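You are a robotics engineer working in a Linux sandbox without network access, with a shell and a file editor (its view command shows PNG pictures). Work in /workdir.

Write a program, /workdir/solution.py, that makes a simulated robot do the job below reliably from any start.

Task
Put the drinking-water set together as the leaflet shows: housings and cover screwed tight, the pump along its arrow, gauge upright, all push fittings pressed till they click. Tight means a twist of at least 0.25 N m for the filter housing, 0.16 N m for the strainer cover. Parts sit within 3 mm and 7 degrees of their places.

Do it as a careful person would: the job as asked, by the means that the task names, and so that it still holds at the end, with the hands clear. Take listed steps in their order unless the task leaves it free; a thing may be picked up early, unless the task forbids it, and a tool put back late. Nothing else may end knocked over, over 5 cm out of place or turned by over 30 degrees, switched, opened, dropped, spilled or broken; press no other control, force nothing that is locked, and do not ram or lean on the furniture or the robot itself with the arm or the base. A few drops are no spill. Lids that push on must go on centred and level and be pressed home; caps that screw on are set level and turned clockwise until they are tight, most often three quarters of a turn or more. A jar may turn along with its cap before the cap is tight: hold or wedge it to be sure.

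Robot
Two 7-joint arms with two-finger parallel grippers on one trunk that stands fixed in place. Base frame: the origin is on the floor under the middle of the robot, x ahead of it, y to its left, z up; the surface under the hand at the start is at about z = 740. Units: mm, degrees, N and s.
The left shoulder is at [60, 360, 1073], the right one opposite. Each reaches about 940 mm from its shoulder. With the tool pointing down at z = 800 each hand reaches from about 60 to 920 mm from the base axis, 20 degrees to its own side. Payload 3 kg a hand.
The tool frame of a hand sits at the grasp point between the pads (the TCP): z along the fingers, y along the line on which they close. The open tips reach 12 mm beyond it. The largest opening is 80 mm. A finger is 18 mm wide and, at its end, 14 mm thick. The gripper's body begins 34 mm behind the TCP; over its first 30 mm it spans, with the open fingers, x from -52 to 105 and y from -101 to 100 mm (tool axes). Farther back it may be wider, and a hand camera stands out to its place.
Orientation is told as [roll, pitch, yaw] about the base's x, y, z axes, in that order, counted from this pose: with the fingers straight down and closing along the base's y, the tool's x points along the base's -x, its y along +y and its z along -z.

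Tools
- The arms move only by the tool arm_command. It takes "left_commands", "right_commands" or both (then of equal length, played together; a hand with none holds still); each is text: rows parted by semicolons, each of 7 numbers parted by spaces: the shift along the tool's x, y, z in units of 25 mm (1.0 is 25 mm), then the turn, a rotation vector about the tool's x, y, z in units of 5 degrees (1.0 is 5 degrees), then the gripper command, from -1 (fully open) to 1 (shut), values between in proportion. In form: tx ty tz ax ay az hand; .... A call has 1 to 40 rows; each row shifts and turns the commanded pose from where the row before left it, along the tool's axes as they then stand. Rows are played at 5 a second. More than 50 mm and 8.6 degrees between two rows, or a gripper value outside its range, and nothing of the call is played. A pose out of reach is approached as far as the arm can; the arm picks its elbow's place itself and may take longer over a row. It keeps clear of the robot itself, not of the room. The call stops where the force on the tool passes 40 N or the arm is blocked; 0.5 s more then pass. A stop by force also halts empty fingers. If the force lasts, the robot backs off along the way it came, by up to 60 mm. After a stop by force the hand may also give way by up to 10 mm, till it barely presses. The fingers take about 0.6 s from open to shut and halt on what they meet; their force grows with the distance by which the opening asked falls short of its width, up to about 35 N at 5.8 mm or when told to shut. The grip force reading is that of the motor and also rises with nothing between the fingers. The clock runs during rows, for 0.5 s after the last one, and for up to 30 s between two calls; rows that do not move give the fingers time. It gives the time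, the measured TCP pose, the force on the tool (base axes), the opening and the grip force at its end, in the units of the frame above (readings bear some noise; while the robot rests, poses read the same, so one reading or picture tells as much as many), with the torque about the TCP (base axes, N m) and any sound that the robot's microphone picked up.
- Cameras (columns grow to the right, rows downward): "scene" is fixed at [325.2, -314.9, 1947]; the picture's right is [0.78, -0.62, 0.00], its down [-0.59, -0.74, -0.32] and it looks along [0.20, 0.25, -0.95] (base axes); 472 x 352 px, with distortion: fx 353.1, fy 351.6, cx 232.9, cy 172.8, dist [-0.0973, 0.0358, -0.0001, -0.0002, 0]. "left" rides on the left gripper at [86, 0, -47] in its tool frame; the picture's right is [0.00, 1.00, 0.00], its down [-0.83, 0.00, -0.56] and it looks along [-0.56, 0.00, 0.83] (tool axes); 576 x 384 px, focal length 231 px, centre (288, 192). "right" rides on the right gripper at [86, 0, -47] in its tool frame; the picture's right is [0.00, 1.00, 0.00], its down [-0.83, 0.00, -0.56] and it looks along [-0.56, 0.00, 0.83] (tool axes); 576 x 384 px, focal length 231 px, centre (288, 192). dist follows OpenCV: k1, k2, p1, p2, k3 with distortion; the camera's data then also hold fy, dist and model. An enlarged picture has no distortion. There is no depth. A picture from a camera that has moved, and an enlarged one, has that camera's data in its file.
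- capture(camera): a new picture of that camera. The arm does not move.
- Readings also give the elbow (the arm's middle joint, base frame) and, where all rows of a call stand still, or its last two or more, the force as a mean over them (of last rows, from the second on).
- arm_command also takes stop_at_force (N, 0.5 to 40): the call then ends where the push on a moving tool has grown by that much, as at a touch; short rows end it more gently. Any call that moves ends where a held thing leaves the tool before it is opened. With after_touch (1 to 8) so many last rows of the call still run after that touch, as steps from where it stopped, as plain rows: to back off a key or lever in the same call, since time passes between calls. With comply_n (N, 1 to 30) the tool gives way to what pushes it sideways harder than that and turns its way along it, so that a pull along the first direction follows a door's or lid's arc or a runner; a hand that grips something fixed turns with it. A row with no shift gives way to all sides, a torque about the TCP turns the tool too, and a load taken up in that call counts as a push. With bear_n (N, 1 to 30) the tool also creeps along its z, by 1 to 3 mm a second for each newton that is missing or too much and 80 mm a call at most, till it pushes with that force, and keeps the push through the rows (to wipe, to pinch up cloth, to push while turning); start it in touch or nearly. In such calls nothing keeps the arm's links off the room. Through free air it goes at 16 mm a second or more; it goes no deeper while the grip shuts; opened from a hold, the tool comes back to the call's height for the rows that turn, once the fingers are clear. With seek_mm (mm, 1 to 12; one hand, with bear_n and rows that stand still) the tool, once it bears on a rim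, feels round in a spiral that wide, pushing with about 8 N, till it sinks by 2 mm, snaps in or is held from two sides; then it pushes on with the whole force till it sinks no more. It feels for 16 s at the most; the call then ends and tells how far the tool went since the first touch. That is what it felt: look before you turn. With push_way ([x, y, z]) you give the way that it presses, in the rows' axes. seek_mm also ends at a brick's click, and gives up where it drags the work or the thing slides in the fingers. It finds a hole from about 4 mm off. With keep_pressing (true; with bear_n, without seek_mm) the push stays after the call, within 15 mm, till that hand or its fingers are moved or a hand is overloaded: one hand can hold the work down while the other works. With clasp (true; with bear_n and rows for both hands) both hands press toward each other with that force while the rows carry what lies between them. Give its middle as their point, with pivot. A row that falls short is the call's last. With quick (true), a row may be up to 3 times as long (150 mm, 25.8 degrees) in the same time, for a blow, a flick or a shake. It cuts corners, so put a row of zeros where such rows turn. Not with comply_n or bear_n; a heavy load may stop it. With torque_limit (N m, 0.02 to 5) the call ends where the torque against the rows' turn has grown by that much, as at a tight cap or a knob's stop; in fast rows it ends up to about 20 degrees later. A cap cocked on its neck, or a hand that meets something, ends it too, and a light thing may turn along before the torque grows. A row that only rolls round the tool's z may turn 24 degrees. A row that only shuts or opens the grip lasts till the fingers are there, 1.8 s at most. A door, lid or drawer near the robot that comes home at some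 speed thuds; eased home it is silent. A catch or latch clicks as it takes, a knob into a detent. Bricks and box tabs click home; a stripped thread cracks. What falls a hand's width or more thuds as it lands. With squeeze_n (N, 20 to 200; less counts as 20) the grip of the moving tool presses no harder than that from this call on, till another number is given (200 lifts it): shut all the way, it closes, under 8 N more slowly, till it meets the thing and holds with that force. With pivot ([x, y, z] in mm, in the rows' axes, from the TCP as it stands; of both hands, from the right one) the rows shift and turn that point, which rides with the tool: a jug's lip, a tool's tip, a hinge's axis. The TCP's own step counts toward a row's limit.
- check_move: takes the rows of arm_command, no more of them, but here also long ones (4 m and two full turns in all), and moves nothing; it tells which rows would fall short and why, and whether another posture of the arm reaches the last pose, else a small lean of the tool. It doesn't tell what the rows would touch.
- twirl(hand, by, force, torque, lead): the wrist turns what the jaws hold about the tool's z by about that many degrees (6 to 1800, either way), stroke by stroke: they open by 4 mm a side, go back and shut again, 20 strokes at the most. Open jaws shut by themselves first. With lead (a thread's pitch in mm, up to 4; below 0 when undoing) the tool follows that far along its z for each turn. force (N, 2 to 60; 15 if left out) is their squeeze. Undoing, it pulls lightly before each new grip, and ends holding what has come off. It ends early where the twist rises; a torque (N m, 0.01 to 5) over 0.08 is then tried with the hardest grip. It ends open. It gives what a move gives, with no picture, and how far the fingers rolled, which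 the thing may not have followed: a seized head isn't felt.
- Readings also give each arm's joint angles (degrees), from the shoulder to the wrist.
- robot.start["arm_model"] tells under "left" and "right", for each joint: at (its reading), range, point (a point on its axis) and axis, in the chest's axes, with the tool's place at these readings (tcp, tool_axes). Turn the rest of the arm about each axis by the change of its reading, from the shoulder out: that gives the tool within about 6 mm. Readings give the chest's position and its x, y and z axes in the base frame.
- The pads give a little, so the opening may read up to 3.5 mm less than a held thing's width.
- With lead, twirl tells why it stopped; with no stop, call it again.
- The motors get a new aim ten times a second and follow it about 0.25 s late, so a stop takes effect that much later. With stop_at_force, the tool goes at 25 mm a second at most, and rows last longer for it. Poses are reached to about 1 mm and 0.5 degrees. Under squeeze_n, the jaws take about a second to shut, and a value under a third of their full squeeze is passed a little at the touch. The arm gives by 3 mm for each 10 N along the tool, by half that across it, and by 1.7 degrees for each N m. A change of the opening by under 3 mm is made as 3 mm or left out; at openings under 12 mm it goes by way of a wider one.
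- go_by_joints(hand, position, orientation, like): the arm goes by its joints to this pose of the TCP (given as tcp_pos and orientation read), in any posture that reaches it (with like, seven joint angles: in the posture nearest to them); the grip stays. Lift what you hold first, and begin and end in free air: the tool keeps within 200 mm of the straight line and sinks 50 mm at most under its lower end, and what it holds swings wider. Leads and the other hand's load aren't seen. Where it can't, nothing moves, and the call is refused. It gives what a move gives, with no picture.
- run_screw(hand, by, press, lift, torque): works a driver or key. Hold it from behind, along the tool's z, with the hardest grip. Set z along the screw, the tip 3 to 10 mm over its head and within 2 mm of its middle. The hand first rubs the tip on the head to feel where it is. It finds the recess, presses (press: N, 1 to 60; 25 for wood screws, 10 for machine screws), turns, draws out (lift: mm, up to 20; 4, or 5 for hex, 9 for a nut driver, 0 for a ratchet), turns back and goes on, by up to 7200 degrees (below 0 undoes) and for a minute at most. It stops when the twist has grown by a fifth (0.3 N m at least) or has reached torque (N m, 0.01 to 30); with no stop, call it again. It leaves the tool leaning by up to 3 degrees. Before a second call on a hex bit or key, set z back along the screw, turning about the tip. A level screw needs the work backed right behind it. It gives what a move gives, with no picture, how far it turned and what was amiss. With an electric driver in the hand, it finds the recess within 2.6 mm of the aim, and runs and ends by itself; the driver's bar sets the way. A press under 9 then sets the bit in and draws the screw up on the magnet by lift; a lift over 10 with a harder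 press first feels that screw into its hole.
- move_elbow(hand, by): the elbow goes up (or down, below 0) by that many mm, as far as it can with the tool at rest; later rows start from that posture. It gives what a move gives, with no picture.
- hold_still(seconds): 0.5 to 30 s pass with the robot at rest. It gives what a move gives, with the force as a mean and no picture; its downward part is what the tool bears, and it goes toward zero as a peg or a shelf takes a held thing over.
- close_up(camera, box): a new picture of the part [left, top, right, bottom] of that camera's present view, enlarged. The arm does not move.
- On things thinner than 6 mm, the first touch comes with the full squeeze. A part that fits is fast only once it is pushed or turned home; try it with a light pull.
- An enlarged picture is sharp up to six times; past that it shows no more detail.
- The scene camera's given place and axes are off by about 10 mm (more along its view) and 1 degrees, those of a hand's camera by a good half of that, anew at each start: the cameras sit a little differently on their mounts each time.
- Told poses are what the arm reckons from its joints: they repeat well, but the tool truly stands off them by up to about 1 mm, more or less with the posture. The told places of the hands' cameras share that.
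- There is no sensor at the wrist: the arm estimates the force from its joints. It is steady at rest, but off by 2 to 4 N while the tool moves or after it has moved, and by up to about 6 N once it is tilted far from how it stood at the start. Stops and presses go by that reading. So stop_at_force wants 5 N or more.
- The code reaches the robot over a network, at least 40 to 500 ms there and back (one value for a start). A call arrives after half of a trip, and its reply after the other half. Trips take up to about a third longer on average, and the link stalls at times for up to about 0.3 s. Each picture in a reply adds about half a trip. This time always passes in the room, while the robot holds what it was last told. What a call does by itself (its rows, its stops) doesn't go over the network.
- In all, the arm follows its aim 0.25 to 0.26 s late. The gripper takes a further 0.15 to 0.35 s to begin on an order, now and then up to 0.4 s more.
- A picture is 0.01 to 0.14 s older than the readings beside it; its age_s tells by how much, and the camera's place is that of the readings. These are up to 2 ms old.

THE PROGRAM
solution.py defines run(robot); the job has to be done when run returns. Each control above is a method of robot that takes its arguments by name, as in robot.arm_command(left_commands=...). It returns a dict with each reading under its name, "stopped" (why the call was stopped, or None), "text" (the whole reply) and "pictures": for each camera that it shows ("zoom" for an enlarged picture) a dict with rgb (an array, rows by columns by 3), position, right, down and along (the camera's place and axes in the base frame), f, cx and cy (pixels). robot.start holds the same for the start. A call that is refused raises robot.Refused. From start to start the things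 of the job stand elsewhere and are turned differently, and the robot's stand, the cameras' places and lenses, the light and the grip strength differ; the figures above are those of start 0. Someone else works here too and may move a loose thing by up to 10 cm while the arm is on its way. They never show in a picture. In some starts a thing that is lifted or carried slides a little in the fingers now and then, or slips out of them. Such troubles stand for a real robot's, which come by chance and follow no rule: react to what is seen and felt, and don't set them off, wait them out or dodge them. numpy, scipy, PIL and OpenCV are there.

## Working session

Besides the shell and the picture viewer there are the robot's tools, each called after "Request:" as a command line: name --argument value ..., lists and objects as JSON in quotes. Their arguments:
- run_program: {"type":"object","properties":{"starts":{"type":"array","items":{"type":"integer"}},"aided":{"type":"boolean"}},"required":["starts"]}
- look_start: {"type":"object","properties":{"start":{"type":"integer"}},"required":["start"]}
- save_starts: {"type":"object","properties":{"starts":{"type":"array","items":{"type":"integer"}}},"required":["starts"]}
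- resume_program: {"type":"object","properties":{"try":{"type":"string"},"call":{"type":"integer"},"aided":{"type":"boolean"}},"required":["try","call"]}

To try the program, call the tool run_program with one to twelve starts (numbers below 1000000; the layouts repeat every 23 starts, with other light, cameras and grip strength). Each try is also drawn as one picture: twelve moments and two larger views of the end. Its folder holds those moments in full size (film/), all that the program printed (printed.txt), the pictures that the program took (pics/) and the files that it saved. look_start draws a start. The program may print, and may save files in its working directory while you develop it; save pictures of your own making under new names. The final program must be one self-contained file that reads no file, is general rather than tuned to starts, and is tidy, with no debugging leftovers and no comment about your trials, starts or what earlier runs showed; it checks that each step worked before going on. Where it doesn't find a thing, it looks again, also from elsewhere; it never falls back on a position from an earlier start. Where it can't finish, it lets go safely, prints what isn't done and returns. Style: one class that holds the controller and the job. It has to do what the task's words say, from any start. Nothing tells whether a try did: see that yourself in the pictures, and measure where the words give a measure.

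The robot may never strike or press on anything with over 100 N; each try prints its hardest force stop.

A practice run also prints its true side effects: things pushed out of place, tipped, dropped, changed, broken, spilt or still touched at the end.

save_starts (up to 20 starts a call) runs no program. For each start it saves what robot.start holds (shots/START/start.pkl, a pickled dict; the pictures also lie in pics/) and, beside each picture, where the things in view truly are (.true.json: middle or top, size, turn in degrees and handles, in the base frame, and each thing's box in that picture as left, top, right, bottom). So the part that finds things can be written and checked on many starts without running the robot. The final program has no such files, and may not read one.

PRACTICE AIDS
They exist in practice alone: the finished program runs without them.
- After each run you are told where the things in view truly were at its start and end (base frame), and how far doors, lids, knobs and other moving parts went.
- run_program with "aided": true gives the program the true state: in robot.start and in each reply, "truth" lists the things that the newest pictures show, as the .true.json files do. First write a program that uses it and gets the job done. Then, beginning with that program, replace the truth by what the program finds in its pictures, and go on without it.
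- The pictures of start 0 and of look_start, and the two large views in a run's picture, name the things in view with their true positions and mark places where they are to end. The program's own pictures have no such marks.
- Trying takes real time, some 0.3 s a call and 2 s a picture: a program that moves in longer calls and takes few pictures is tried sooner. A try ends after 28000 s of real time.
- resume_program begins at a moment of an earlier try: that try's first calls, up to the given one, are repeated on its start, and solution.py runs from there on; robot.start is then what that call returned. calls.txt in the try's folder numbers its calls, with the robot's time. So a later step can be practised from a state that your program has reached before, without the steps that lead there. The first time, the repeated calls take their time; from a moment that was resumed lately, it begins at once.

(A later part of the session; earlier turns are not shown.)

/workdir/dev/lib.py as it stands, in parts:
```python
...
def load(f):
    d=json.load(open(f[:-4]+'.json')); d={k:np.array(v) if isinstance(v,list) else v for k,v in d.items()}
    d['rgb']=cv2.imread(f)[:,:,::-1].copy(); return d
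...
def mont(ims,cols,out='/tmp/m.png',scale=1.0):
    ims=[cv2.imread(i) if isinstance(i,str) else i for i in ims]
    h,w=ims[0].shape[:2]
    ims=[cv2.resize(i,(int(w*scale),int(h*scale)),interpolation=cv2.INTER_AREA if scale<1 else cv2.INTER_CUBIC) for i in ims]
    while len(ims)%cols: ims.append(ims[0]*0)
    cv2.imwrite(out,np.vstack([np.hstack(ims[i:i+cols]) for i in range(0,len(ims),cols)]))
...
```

View /tmp/m.png

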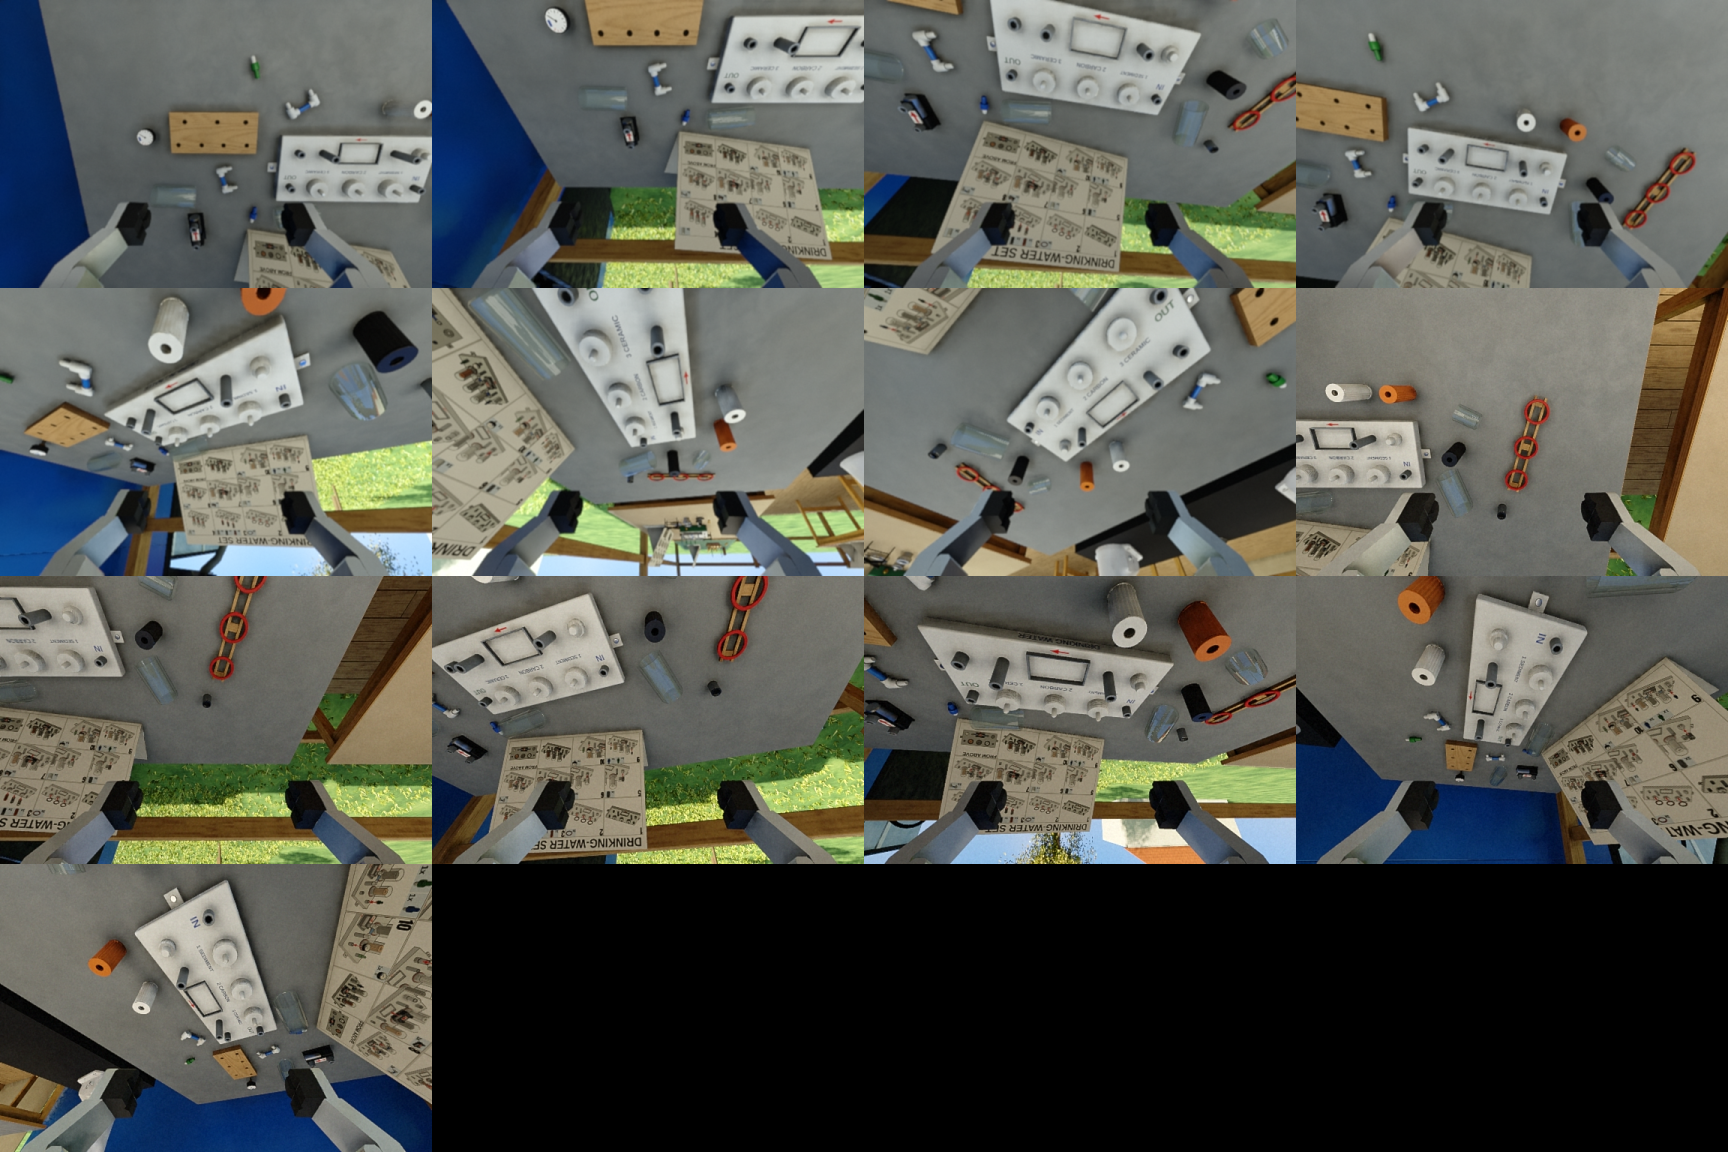

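Request:
run_program --starts '[2,3,5,6,7,12,13,18,20,22]' --aided true

```text
start 2: the program ran to its end; ended at 51 s after 44 calls; force stops 0; side effects: none; picture: runs/010_start2/film.png
truly, at the start (base frame, mm): seal ring middle [632.0, 368.0, 750.0], turned -84.0 degrees; white cartridge middle [418.0, 268.0, 775.0], turned -25.0 degrees; seal ring middle [721.0, 377.0, 750.0], turned -84.0 degrees; black cartridge middle [513.0, 27.0, 775.0], turned -31.0 degrees; seal ring middle [811.0, 386.0, 750.0], turned -84.0 degrees; orange cartridge middle [547.0, 213.0, 775.0], turned 63.0 degrees; strainer mesh middle [542.0, 97.0, 757.0], turned -147.0 degrees; filter housing middle [819.0, -36.0, 768.0], turned -147.0 degrees; filter housing middle [829.0, -244.0, 768.0], turned 55.0 degrees; filter housing middle [788.0, 212.0, 768.0], turned 46.0 degrees; strainer cover middle [785.0, 67.0, 760.0], turned -3.0 degrees; water pump middle [453.0, -173.0, 765.0], turned -152.0 degrees; link pipe middle [852.0, -377.0, 748.0], turned -113.0 degrees; blue hose tail middle [544.0, -225.0, 749.0], turned -48.0 degrees; link pipe middle [741.0, -389.0, 748.0], turned 137.0 degrees; green hose tail middle [426.0, -305.0, 749.0], turned 40.0 degrees
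truly, at the end (base frame, mm): seal ring middle [632.0, 368.0, 750.0], turned -84.0 degrees; white cartridge middle [418.0, 268.0, 775.0], turned -25.0 degrees; seal ring middle [721.0, 377.0, 750.0], turned -84.0 degrees; black cartridge middle [513.0, 27.0, 775.0], turned -31.0 degrees; orange cartridge middle [547.0, 213.0, 775.0], turned 63.0 degrees; strainer mesh middle [542.0, 97.0, 757.0], turned -147.0 degrees; filter housing middle [819.0, -36.0, 768.0], turned -147.0 degrees; filter housing middle [829.0, -244.0, 768.0], turned 55.0 degrees; filter housing middle [788.0, 212.0, 768.0], turned 46.0 degrees; strainer cover middle [785.0, 67.0, 760.0], turned -3.0 degrees; water pump middle [453.0, -173.0, 765.0], turned -152.0 degrees; link pipe middle [852.0, -377.0, 748.0], turned -113.0 degrees; blue hose tail middle [544.0, -225.0, 749.0], turned -48.0 degrees; link pipe middle [741.0, -389.0, 748.0], turned 137.0 degrees; green hose tail middle [426.0, -305.0, 749.0], turned 40.0 degrees; pressure gauge middle [679.0, -469.0, 760.0], turned 29.0 degrees
16 16

start 3: the program ran to its end; ended at 43 s after 44 calls; force stops 0; side effects: none; picture: runs/010_start3/film.png
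truly, at the start (base frame, mm): seal ring middle [504.0, 277.0, 750.0], turned -94.0 degrees; white cartridge middle [783.0, 74.0, 775.0], turned 47.0 degrees; seal ring middle [593.0, 270.0, 750.0], turned -94.0 degrees; black cartridge middle [885.0, 61.0, 775.0], turned -104.0 degrees; seal ring middle [683.0, 264.0, 750.0], turned -94.0 degrees; orange cartridge middle [588.0, 370.0, 775.0], turned -143.0 degrees; strainer mesh middle [832.0, -19.0, 757.0], turned -96.0 degrees; filter housing middle [727.0, -426.0, 768.0], turned -162.0 degrees; filter housing middle [931.0, -503.0, 768.0], turned -98.0 degrees; filter housing middle [526.0, 164.0, 768.0], turned -157.0 degrees; strainer cover middle [504.0, 24.0, 760.0], turned -138.0 degrees; water pump middle [442.0, -488.0, 765.0], turned 123.0 degrees; link pipe middle [472.0, -266.0, 748.0], turned -47.0 degrees; blue hose tail middle [802.0, -218.0, 749.0], turned 119.0 degrees; link pipe middle [806.0, -310.0, 748.0], turned 92.0 degrees; green hose tail middle [376.0, -380.0, 749.0], turned 124.0 degrees
truly, at the end (base frame, mm): seal ring middle [504.0, 277.0, 750.0], turned -94.0 degrees; white cartridge middle [783.0, 74.0, 775.0], turned 47.0 degrees; seal ring middle [593.0, 270.0, 750.0], turned -94.0 degrees; black cartridge middle [885.0, 61.0, 775.0], turned -104.0 degrees; seal ring middle [683.0, 264.0, 750.0], turned -94.0 degrees; orange cartridge middle [588.0, 370.0, 775.0], turned -143.0 degrees; strainer mesh middle [832.0, -19.0, 757.0], turned -96.0 degrees; filter housing middle [727.0, -426.0, 768.0], turned -162.0 degrees; filter housing middle [931.0, -503.0, 768.0], turned -98.0 degrees; filter housing middle [526.0, 164.0, 768.0], turned -157.0 degrees; strainer cover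 middle [504.0, 24.0, 760.0], turned -138.0 degrees; water pump middle [442.0, -488.0, 765.0], turned 123.0 degrees; link pipe middle [472.0, -266.0, 748.0], turned -47.0 degrees; blue hose tail middle [802.0, -218.0, 749.0], turned 119.0 degrees; link pipe middle [806.0, -310.0, 748.0], turned 92.0 degrees; green hose tail middle [376.0, -380.0, 749.0], turned 124.0 degrees
17 16

start 5: the program ran to its end; ended at 55 s after 45 calls; force stops 0; side effects: none; picture: runs/010_start5/film.png
truly, at the start (base frame, mm): seal ring middle [567.0, 483.0, 750.0], turned -97.0 degrees; white cartridge middle [473.0, 324.0, 775.0], turned -73.0 degrees; seal ring middle [657.0, 472.0, 750.0], turned -97.0 degrees; black cartridge middle [498.0, 3.0, 775.0], turned -108.0 degrees; seal ring middle [746.0, 461.0, 750.0], turned -97.0 degrees; orange cartridge middle [493.0, 210.0, 775.0], turned -170.0 degrees; strainer mesh middle [848.0, 364.0, 757.0], turned 148.0 degrees; filter housing middle [686.0, -338.0, 768.0], turned -147.0 degrees; filter housing middle [752.0, -422.0, 768.0], turned -11.0 degrees; filter housing middle [846.0, 428.0, 768.0], turned 6.0 degrees; strainer cover middle [708.0, 305.0, 760.0], turned 28.0 degrees; water pump middle [445.0, -165.0, 765.0], turned 101.0 degrees; link pipe middle [820.0, -55.0, 748.0], turned 89.0 degrees; blue hose tail middle [515.0, -64.0, 749.0], turned 8.0 degrees; link pipe middle [755.0, -202.0, 748.0], turned -88.0 degrees; green hose tail middle [479.0, -440.0, 749.0], turned -6.0 degrees
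truly, at the end (base frame, mm): white cartridge middle [473.0, 324.0, 775.0], turned -73.0 degrees; seal ring middle [657.0, 472.0, 750.0], turned -97.0 degrees; black cartridge middle [498.0, 3.0, 775.0], turned -108.0 degrees; seal ring middle [746.0, 461.0, 750.0], turned -97.0 degrees; orange cartridge middle [493.0, 210.0, 775.0], turned -170.0 degrees; strainer mesh middle [848.0, 364.0, 757.0], turned 148.0 degrees; filter housing middle [686.0, -338.0, 768.0], turned -147.0 degrees; filter housing middle [752.0, -422.0, 768.0], turned -11.0 degrees; filter housing middle [846.0, 428.0, 768.0], turned 6.0 degrees; strainer cover middle [708.0, 305.0, 760.0], turned 28.0 degrees; water pump middle [445.0, -165.0, 765.0], turned 101.0 degrees; link pipe middle [820.0, -55.0, 748.0], turned 89.0 degrees; blue hose tail middle [515.0, -64.0, 749.0], turned 8.0 degrees; link pipe middle [755.0, -202.0, 748.0], turned -88.0 degrees; green hose tail middle [479.0, -440.0, 749.0], turned -6.0 degrees; pressure gauge middle [850.0, -225.0, 760.0], turned -48.0 degrees
17 17

start 6: the program ran to its end; ended at 49 s after 44 calls; force stops 0; side effects: none; picture: runs/010_start6/film.png
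truly, at the start (base frame, mm): seal ring middle [586.0, 433.0, 750.0], turned -105.0 degrees; white cartridge middle [947.0, 375.0, 775.0], turned -104.0 degrees; seal ring middle [673.0, 409.0, 750.0], turned -105.0 degrees; black cartridge middle [550.0, 22.0, 775.0], turned -155.0 degrees; seal ring middle [760.0, 386.0, 750.0], turned -105.0 degrees; orange cartridge middle [606.0, 311.0, 775.0], turned 165.0 degrees; strainer mesh middle [758.0, 237.0, 757.0], turned 131.0 degrees; filter housing middle [875.0, 75.0, 768.0], turned -86.0 degrees; filter housing middle [804.0, -265.0, 768.0], turned 75.0 degrees; filter housing middle [835.0, 302.0, 768.0], turned 5.0 degrees; strainer cover middle [425.0, 178.0, 760.0], turned -83.0 degrees; water pump middle [456.0, -301.0, 765.0], turned 152.0 degrees; link pipe middle [496.0, -388.0, 748.0], turned -7.0 degrees; blue hose tail middle [724.0, -392.0, 749.0], turned -69.0 degrees; link pipe middle [470.0, -127.0, 748.0], turned 168.0 degrees; green hose tail middle [508.0, -52.0, 749.0], turned -29.0 degrees
truly, at the end (base frame, mm): seal ring middle [586.0, 433.0, 750.0], turned -105.0 degrees; white cartridge middle [947.0, 375.0, 775.0], turned -104.0 degrees; seal ring middle [673.0, 409.0, 750.0], turned -105.0 degrees; black cartridge middle [550.0, 22.0, 775.0], turned -155.0 degrees; seal ring middle [760.0, 386.0, 750.0], turned -105.0 degrees; orange cartridge middle [606.0, 311.0, 775.0], turned 165.0 degrees; strainer mesh middle [758.0, 237.0, 757.0], turned 131.0 degrees; filter housing middle [875.0, 75.0, 768.0], turned -86.0 degrees; filter housing middle [804.0, -265.0, 768.0], turned 75.0 degrees; filter housing middle [835.0, 302.0, 768.0], turned 5.0 degrees; strainer cover middle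 [425.0, 178.0, 760.0], turned -83.0 degrees; water pump middle [456.0, -301.0, 765.0], turned 152.0 degrees; link pipe middle [496.0, -388.0, 748.0], turned -7.0 degrees; blue hose tail middle [724.0, -392.0, 749.0], turned -69.0 degrees; link pipe middle [470.0, -127.0, 748.0], turned 168.0 degrees; green hose tail middle [508.0, -52.0, 749.0], turned -29.0 degrees
17 16

start 7: the program ran to its end; ended at 56 s after 44 calls; force stops 0; side effects: none; picture: runs/010_start7/film.png
truly, at the start (base frame, mm): seal ring middle [583.0, 380.0, 750.0], turned -86.0 degrees; white cartridge middle [812.0, 218.0, 775.0], turned 4.0 degrees; seal ring middle [673.0, 386.0, 750.0], turned -86.0 degrees; black cartridge middle [408.0, 178.0, 775.0], turned -37.0 degrees; seal ring middle [763.0, 393.0, 750.0], turned -86.0 degrees; orange cartridge middle [493.0, 114.0, 775.0], turned 14.0 degrees; strainer mesh middle [815.0, 163.0, 757.0], turned 46.0 degrees; filter housing middle [915.0, -297.0, 768.0], turned -8.0 degrees; filter housing middle [767.0, -554.0, 768.0], turned -91.0 degrees; filter housing middle [872.0, 422.0, 768.0], turned 113.0 degrees; strainer cover middle [729.0, 209.0, 760.0], turned -118.0 degrees; water pump middle [757.0, -299.0, 765.0], turned -123.0 degrees; link pipe middle [455.0, -374.0, 748.0], turned -135.0 degrees; blue hose tail middle [444.0, -185.0, 749.0], turned 42.0 degrees; link pipe middle [500.0, -68.0, 748.0], turned 81.0 degrees; green hose tail middle [829.0, -446.0, 749.0], turned -102.0 degrees
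truly, at the end (base frame, mm): seal ring middle [583.0, 380.0, 750.0], turned -86.0 degrees; white cartridge middle [812.0, 218.0, 775.0], turned 4.0 degrees; seal ring middle [673.0, 386.0, 750.0], turned -86.0 degrees; black cartridge middle [408.0, 178.0, 775.0], turned -37.0 degrees; seal ring middle [763.0, 393.0, 750.0], turned -86.0 degrees; orange cartridge middle [493.0, 114.0, 775.0], turned 14.0 degrees; strainer mesh middle [815.0, 163.0, 757.0], turned 46.0 degrees; filter housing middle [915.0, -297.0, 768.0], turned -8.0 degrees; filter housing middle [767.0, -554.0, 768.0], turned -91.0 degrees; filter housing middle [872.0, 422.0, 768.0], turned 113.0 degrees; strainer cover middle [729.0, 209.0, 760.0], turned -118.0 degrees; water pump middle [757.0, -299.0, 765.0], turned -123.0 degrees; link pipe middle [455.0, -374.0, 748.0], turned -135.0 degrees; blue hose tail middle [444.0, -185.0, 749.0], turned 42.0 degrees; link pipe middle [500.0, -68.0, 748.0], turned 81.0 degrees; green hose tail middle [829.0, -446.0, 749.0], turned -102.0 degrees
16 16

start 12: the program ran to its end; ended at 44 s after 44 calls; force stops 0; side effects: none; picture: runs/010_start12/film.png
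truly, at the start (base frame, mm): seal ring middle [638.0, 411.0, 750.0], turned -99.0 degrees; white cartridge middle [595.0, 205.0, 775.0], turned -51.0 degrees; seal ring middle [727.0, 397.0, 750.0], turned -99.0 degrees; black cartridge middle [469.0, 139.0, 775.0], turned 102.0 degrees; seal ring middle [816.0, 383.0, 750.0], turned -99.0 degrees; orange cartridge middle [454.0, 13.0, 775.0], turned -32.0 degrees; strainer mesh middle [656.0, 301.0, 757.0], turned 11.0 degrees; filter housing middle [827.0, -300.0, 792.0], turned -85.0 degrees; filter housing middle [817.0, -200.0, 768.0], turned 43.0 degrees; filter housing middle [816.0, 48.0, 768.0], turned 98.0 degrees; strainer cover middle [509.0, -63.0, 760.0], turned 140.0 degrees; water pump middle [800.0, -468.0, 765.0], turned 175.0 degrees; link pipe middle [461.0, -162.0, 748.0], turned 19.0 degrees; blue hose tail middle [659.0, -440.0, 749.0], turned -172.0 degrees; link pipe middle [709.0, -351.0, 748.0], turned 166.0 degrees; green hose tail middle [703.0, -284.0, 749.0], turned -79.0 degrees
truly, at the end (base frame, mm): seal ring middle [638.0, 411.0, 750.0], turned -99.0 degrees; white cartridge middle [595.0, 205.0, 775.0], turned -51.0 degrees; seal ring middle [727.0, 397.0, 750.0], turned -99.0 degrees; black cartridge middle [469.0, 139.0, 775.0], turned 102.0 degrees; orange cartridge middle [454.0, 13.0, 775.0], turned -32.0 degrees; strainer mesh middle [656.0, 301.0, 757.0], turned 11.0 degrees; filter housing middle [827.0, -300.0, 792.0], turned -85.0 degrees; filter housing middle [817.0, -200.0, 768.0], turned 43.0 degrees; filter housing middle [816.0, 48.0, 768.0], turned 98.0 degrees; strainer cover middle [509.0, -63.0, 760.0], turned 140.0 degrees; water pump middle [800.0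, -468.0, 765.0], turned 175.0 degrees; link pipe middle [461.0, -162.0, 748.0], turned 19.0 degrees; blue hose tail middle [659.0, -440.0, 749.0], turned -172.0 degrees; link pipe middle [709.0, -351.0, 748.0], turned 166.0 degrees; green hose tail middle [703.0, -284.0, 749.0], turned -79.0 degrees; pressure gauge middle [444.0, -478.0, 760.0], turned -31.0 degrees
16 16

start 13: the program ran to its end; ended at 58 s after 44 calls; force stops 0; side effects: none; picture: runs/010_start13/film.png
truly, at the start (base frame, mm): seal ring middle [550.0, 354.0, 750.0], turned -63.0 degrees; white cartridge middle [471.0, 88.0, 775.0], turned 98.0 degrees; seal ring middle [630.0, 394.0, 750.0], turned -63.0 degrees; black cartridge middle [824.0, 182.0, 775.0], turned -93.0 degrees; seal ring middle [711.0, 435.0, 750.0], turned -63.0 degrees; orange cartridge middle [493.0, 25.0, 775.0], turned 75.0 degrees; strainer mesh middle [534.0, 138.0, 757.0], turned -95.0 degrees; filter housing middle [766.0, -485.0, 768.0], turned -91.0 degrees; filter housing middle [826.0, -334.0, 768.0], turned -95.0 degrees; filter housing middle [670.0, 251.0, 768.0], turned 101.0 degrees; strainer cover middle [397.0, 81.0, 760.0], turned 141.0 degrees; water pump middle [811.0, -70.0, 765.0], turned -130.0 degrees; link pipe middle [425.0, -491.0, 748.0], turned -4.0 degrees; blue hose tail middle [424.0, -32.0, 749.0], turned -130.0 degrees; link pipe middle [707.0, -296.0, 748.0], turned 9.0 degrees; green hose tail middle [397.0, -342.0, 749.0], turned -13.0 degrees
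truly, at the end (base frame, mm): seal ring middle [550.0, 354.0, 750.0], turned -63.0 degrees; white cartridge middle [471.0, 88.0, 775.0], turned 98.0 degrees; seal ring middle [630.0, 394.0, 750.0], turned -63.0 degrees; black cartridge middle [824.0, 182.0, 775.0], turned -93.0 degrees; seal ring middle [711.0, 435.0, 750.0], turned -63.0 degrees; orange cartridge middle [493.0, 25.0, 775.0], turned 75.0 degrees; strainer mesh middle [534.0, 138.0, 757.0], turned -95.0 degrees; filter housing middle [766.0, -485.0, 768.0], turned -91.0 degrees; filter housing middle [826.0, -334.0, 768.0], turned -95.0 degrees; filter housing middle [670.0, 251.0, 768.0], turned 101.0 degrees; strainer cover middle [397.0, 81.0, 760.0], turned 141.0 degrees; water pump middle [811.0, -70.0, 765.0], turned -130.0 degrees; link pipe middle [425.0, -491.0, 748.0], turned -4.0 degrees; blue hose tail middle [424.0, -32.0, 749.0], turned -130.0 degrees; link pipe middle [707.0, -296.0, 748.0], turned 9.0 degrees; green hose tail middle [397.0, -342.0, 749.0], turned -13.0 degrees
16 16

start 18: the program ran to its end; ended at 47 s after 43 calls; force stops 0; side effects: none; picture: runs/010_start18/film.png
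truly, at the start (base frame, mm): seal ring middle [529.0, 300.0, 750.0], turned -103.0 degrees; white cartridge middle [720.0, 431.0, 775.0], turned 85.0 degrees; seal ring middle [617.0, 279.0, 750.0], turned -103.0 degrees; black cartridge middle [367.0, 158.0, 775.0], turned -157.0 degrees; seal ring middle [704.0, 258.0, 750.0], turned -103.0 degrees; orange cartridge middle [932.0, 355.0, 775.0], turned 107.0 degrees; strainer mesh middle [503.0, 99.0, 757.0], turned -11.0 degrees; filter housing middle [540.0, -202.0, 768.0], turned -94.0 degrees; filter housing middle [866.0, -531.0, 768.0], turned -39.0 degrees; filter housing middle [802.0, 18.0, 768.0], turned -91.0 degrees; strainer cover middle [803.0, 236.0, 760.0], turned -12.0 degrees; water pump middle [748.0, -441.0, 765.0], turned -119.0 degrees; link pipe middle [351.0, -381.0, 748.0], turned 137.0 degrees; blue hose tail middle [788.0, -276.0, 749.0], turned -86.0 degrees; link pipe middle [654.0, -572.0, 748.0], turned -18.0 degrees; green hose tail middle [466.0, -349.0, 749.0], turned 76.0 degrees
truly, at the end (base frame, mm): seal ring middle [529.0, 300.0, 750.0], turned -103.0 degrees; white cartridge middle [720.0, 431.0, 775.0], turned 85.0 degrees; seal ring middle [617.0, 279.0, 750.0], turned -103.0 degrees; black cartridge middle [367.0, 158.0, 775.0], turned -157.0 degrees; seal ring middle [704.0, 258.0, 750.0], turned -103.0 degrees; strainer mesh middle [503.0, 99.0, 757.0], turned -11.0 degrees; filter housing middle [540.0, -202.0, 768.0], turned -94.0 degrees; filter housing middle [866.0, -531.0, 768.0], turned -39.0 degrees; filter housing middle [802.0, 18.0, 768.0], turned -91.0 degrees; water pump middle [748.0, -441.0, 765.0], turned -119.0 degrees; link pipe middle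 [351.0, -381.0, 748.0], turned 137.0 degrees; blue hose tail middle [788.0, -276.0, 749.0], turned -86.0 degrees; link pipe middle [654.0, -572.0, 748.0], turned -18.0 degrees; green hose tail middle [466.0, -349.0, 749.0], turned 76.0 degrees; pressure gauge middle [452.0, -216.0, 760.0], turned -55.0 degrees; water set leaflet middle [999.0, -9.0, 873.0], turned -89.0 degrees
17 15

start 20: the program ran to its end; ended at 46 s after 44 calls; force stops 0; side effects: none; picture: runs/010_start20/film.png
truly, at the start (base frame, mm): seal ring middle [598.0, 443.0, 750.0], turned -99.0 degrees; white cartridge middle [840.0, 258.0, 775.0], turned -34.0 degrees; seal ring middle [687.0, 430.0, 750.0], turned -99.0 degrees; black cartridge middle [531.0, 292.0, 775.0], turned 115.0 degrees; seal ring middle [776.0, 416.0, 750.0], turned -99.0 degrees; orange cartridge middle [854.0, 123.0, 775.0], turned -101.0 degrees; strainer mesh middle [405.0, 347.0, 757.0], turned -16.0 degrees; filter housing middle [446.0, -282.0, 768.0], turned 140.0 degrees; filter housing middle [812.0, -47.0, 768.0], turned -118.0 degrees; filter housing middle [644.0, 547.0, 768.0], turned 179.0 degrees; strainer cover middle [472.0, 218.0, 760.0], turned 164.0 degrees; water pump middle [744.0, -244.0, 765.0], turned 8.0 degrees; link pipe middle [437.0, -55.0, 748.0], turned -5.0 degrees; blue hose tail middle [656.0, -224.0, 749.0], turned -90.0 degrees; link pipe middle [884.0, -401.0, 748.0], turned 149.0 degrees; green hose tail middle [487.0, -126.0, 749.0], turned -177.0 degrees
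truly, at the end (base frame, mm): white cartridge middle [840.0, 258.0, 775.0], turned -34.0 degrees; seal ring middle [687.0, 430.0, 750.0], turned -99.0 degrees; seal ring middle [776.0, 416.0, 750.0], turned -99.0 degrees; orange cartridge middle [854.0, 123.0, 775.0], turned -101.0 degrees; strainer mesh middle [405.0, 347.0, 757.0], turned -16.0 degrees; filter housing middle [446.0, -282.0, 768.0], turned 140.0 degrees; filter housing middle [812.0, -47.0, 768.0], turned -118.0 degrees; filter housing middle [644.0, 547.0, 768.0], turned 179.0 degrees; strainer cover middle [472.0, 218.0, 760.0], turned 164.0 degrees; water pump middle [744.0, -244.0, 765.0], turned 8.0 degrees; link pipe middle [437.0, -55.0, 748.0], turned -5.0 degrees; blue hose tail middle [656.0, -224.0, 749.0], turned -90.0 degrees; link pipe middle [884.0, -401.0, 748.0], turned 149.0 degrees; green hose tail middle [487.0, -126.0, 749.0], turned -177.0 degrees; pressure gauge middle [553.0, -160.0, 760.0], turned -131.0 degrees; water set leaflet middle [1008.0, 33.0, 873.0], turned -96.0 degrees
16 16

start 22: the program ran to its end; ended at 49 s after 44 calls; force stops 0; side effects: none; picture: runs/010_start22/film.png
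truly, at the start (base frame, mm): seal ring middle [569.0, 282.0, 750.0], turned -99.0 degrees; white cartridge middle [591.0, 69.0, 775.0], turned -102.0 degrees; seal ring middle [658.0, 268.0, 750.0], turned -99.0 degrees; black cartridge middle [657.0, 352.0, 775.0], turned 21.0 degrees; seal ring middle [747.0, 254.0, 750.0], turned -99.0 degrees; orange cartridge middle [535.0, -104.0, 775.0], turned -86.0 degrees; strainer mesh middle [581.0, -25.0, 757.0], turned 2.0 degrees; filter housing middle [773.0, -496.0, 768.0], turned -104.0 degrees; filter housing middle [953.0, -495.0, 768.0], turned 12.0 degrees; filter housing middle [920.0, 216.0, 768.0], turned -176.0 degrees; strainer cover middle [875.0, -72.0, 760.0], turned 7.0 degrees; water pump middle [833.0, -392.0, 765.0], turned 37.0 degrees; link pipe middle [854.0, -225.0, 748.0], turned -64.0 degrees; blue hose tail middle [416.0, -404.0, 749.0], turned 67.0 degrees; link pipe middle [617.0, -313.0, 748.0], turned -78.0 degrees; green hose tail middle [491.0, -454.0, 749.0], turned -144.0 degrees
truly, at the end (base frame, mm): seal ring middle [569.0, 282.0, 750.0], turned -99.0 degrees; white cartridge middle [591.0, 69.0, 775.0], turned -102.0 degrees; seal ring middle [658.0, 268.0, 750.0], turned -99.0 degrees; black cartridge middle [657.0, 352.0, 775.0], turned 21.0 degrees; seal ring middle [747.0, 254.0, 750.0], turned -99.0 degrees; orange cartridge middle [535.0, -104.0, 775.0], turned -86.0 degrees; strainer mesh middle [581.0, -25.0, 757.0], turned 2.0 degrees; filter housing middle [773.0, -496.0, 768.0], turned -104.0 degrees; filter housing middle [953.0, -495.0, 768.0], turned 12.0 degrees; filter housing middle [920.0, 216.0, 768.0], turned -176.0 degrees; strainer cover middle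 [875.0, -72.0, 760.0], turned 7.0 degrees; water pump middle [833.0, -392.0, 765.0], turned 37.0 degrees; link pipe middle [854.0, -225.0, 748.0], turned -64.0 degrees; blue hose tail middle [416.0, -404.0, 749.0], turned 67.0 degrees; link pipe middle [617.0, -313.0, 748.0], turned -78.0 degrees; green hose tail middle [491.0, -454.0, 749.0], turned -144.0 degrees
16 16
```

```bash
cd /workdir
grep -h -A8 leaflet runs/010_start{3,6,18}/data.json | python3 -c "
import sys,json
for l in sys.stdin:
    if l.startswith('{'):
        print([t for t in json.loads(l)['things'] if 'leaf' in t['name'] or 'gauge' in t['name']])
"; python3 -c "
import sys; sys.path.insert(0,'dev')
from lib import *
ims=[]
for r in ['010_start5','010_start6','010_start12','010_start20']:
    d=json.load(open(f'runs/{r}/data.json'))
    ims+=[f'runs/{r}/'+l['file']+'.png' for l in d['log'] if l['kind']=='full' and (l['hand'],l['pose']) in [('right',1),('right',3),('left',1)]]
mont(ims,3)
"
```

```text
(no output)
```

View /tmp/m.png

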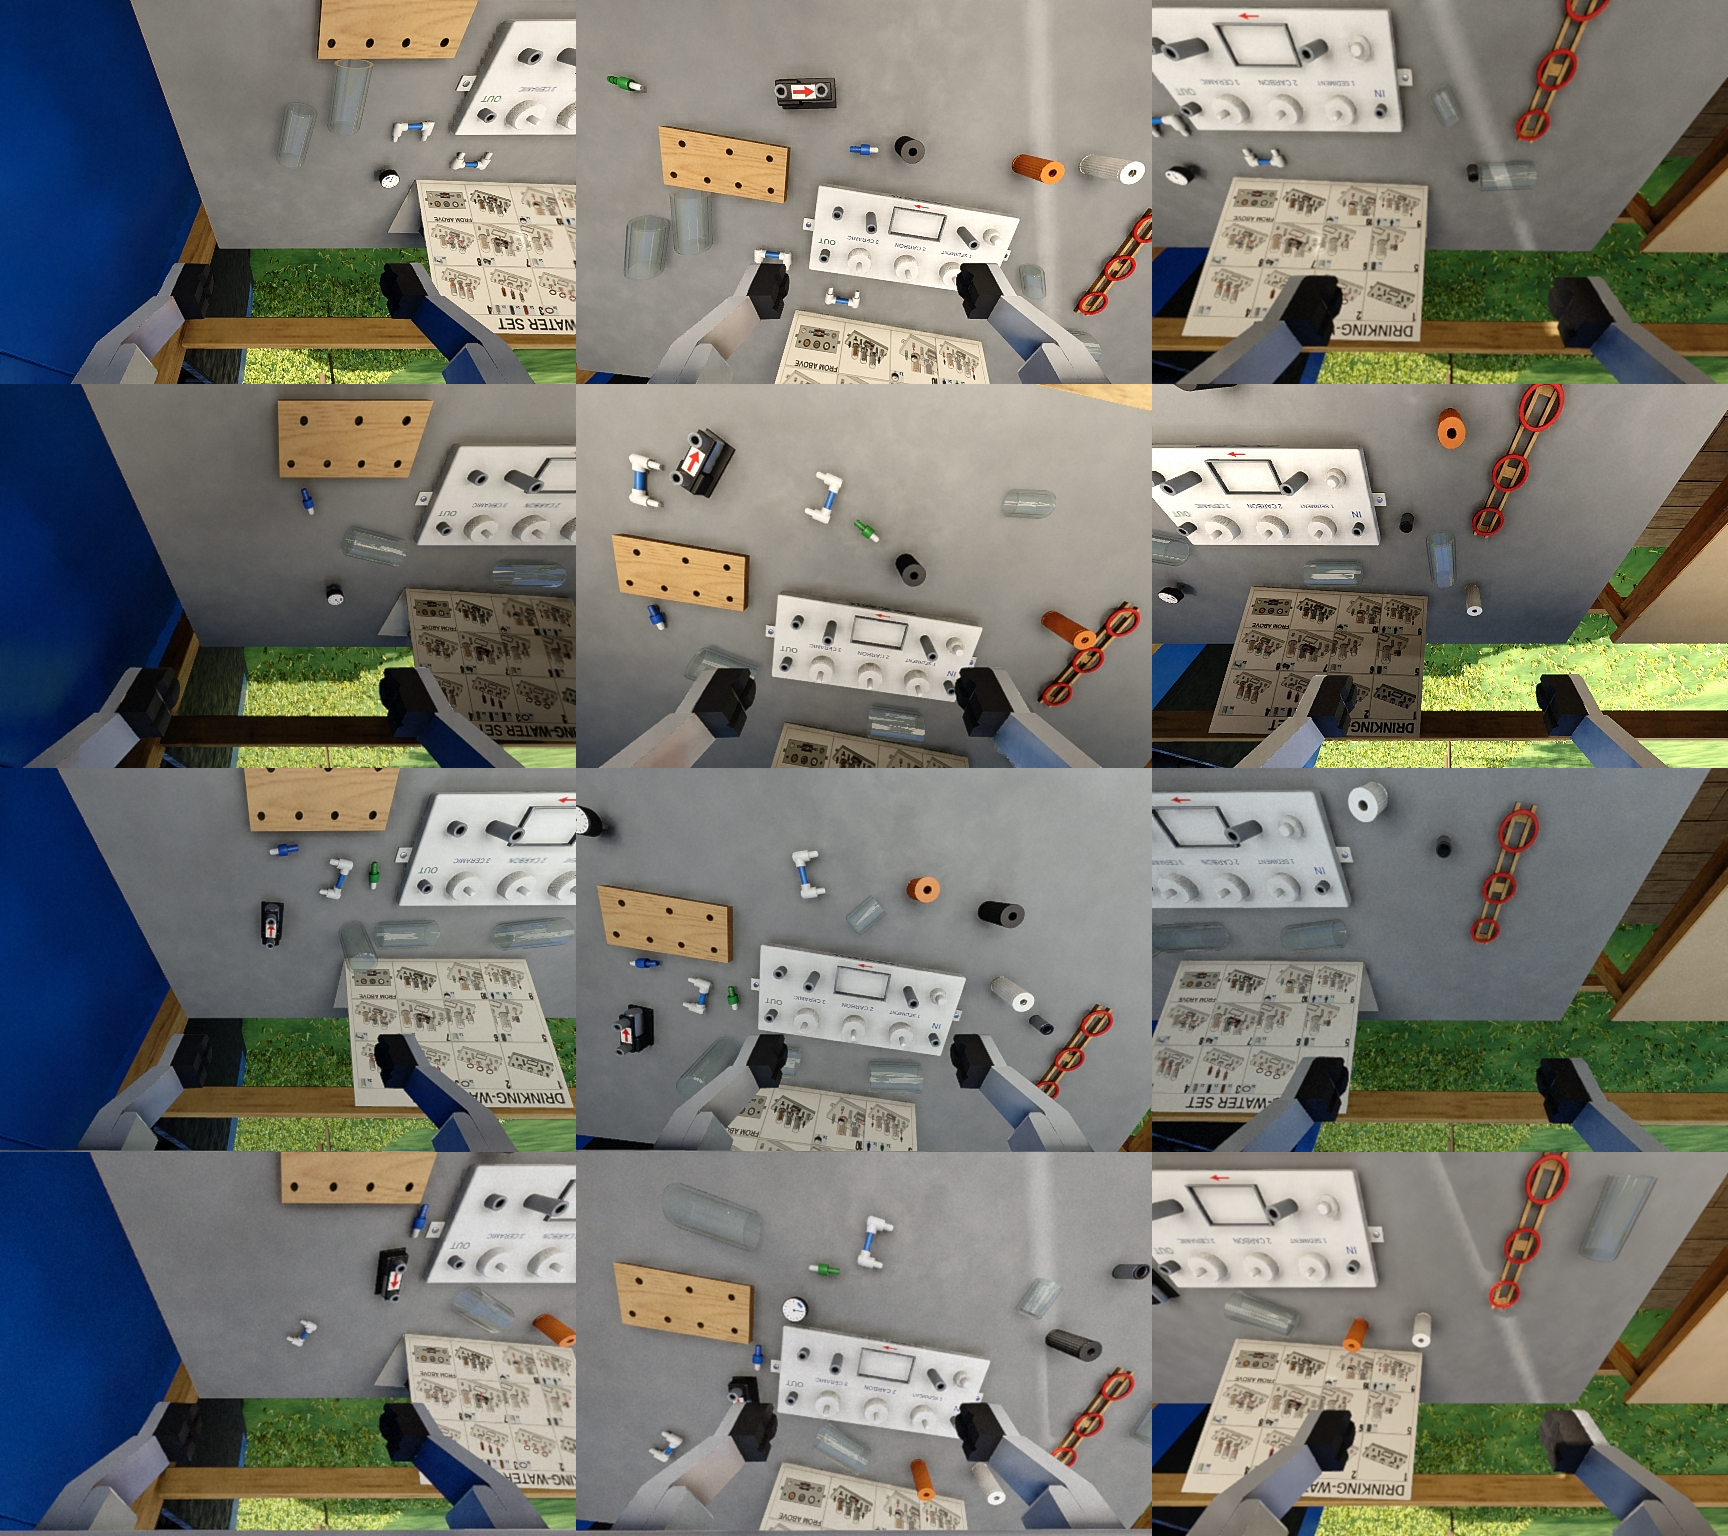

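```bash
cd /workdir && ls && ls src dev runs && wc -l src/*.py
```

```text
dev
pics
runs
shots
solution.py
src
start0
dev:
ba.py
base.py
lib.py
mont.py

runs:
003_start1
004_start0
005_start0
006_start0
007_start0
008_start0
009_start1
010_start12
010_start13
010_start18
010_start2
010_start20
010_start22
010_start3
010_start5
010_start6
010_start7

src:
00_head.py
10_geom.py
20_models.py
30_fit.py
50_arm.py
   12 src/00_head.py
  193 src/10_geom.py
   82 src/20_models.py
  138 src/30_fit.py
   76 src/50_arm.py
  501 total
```

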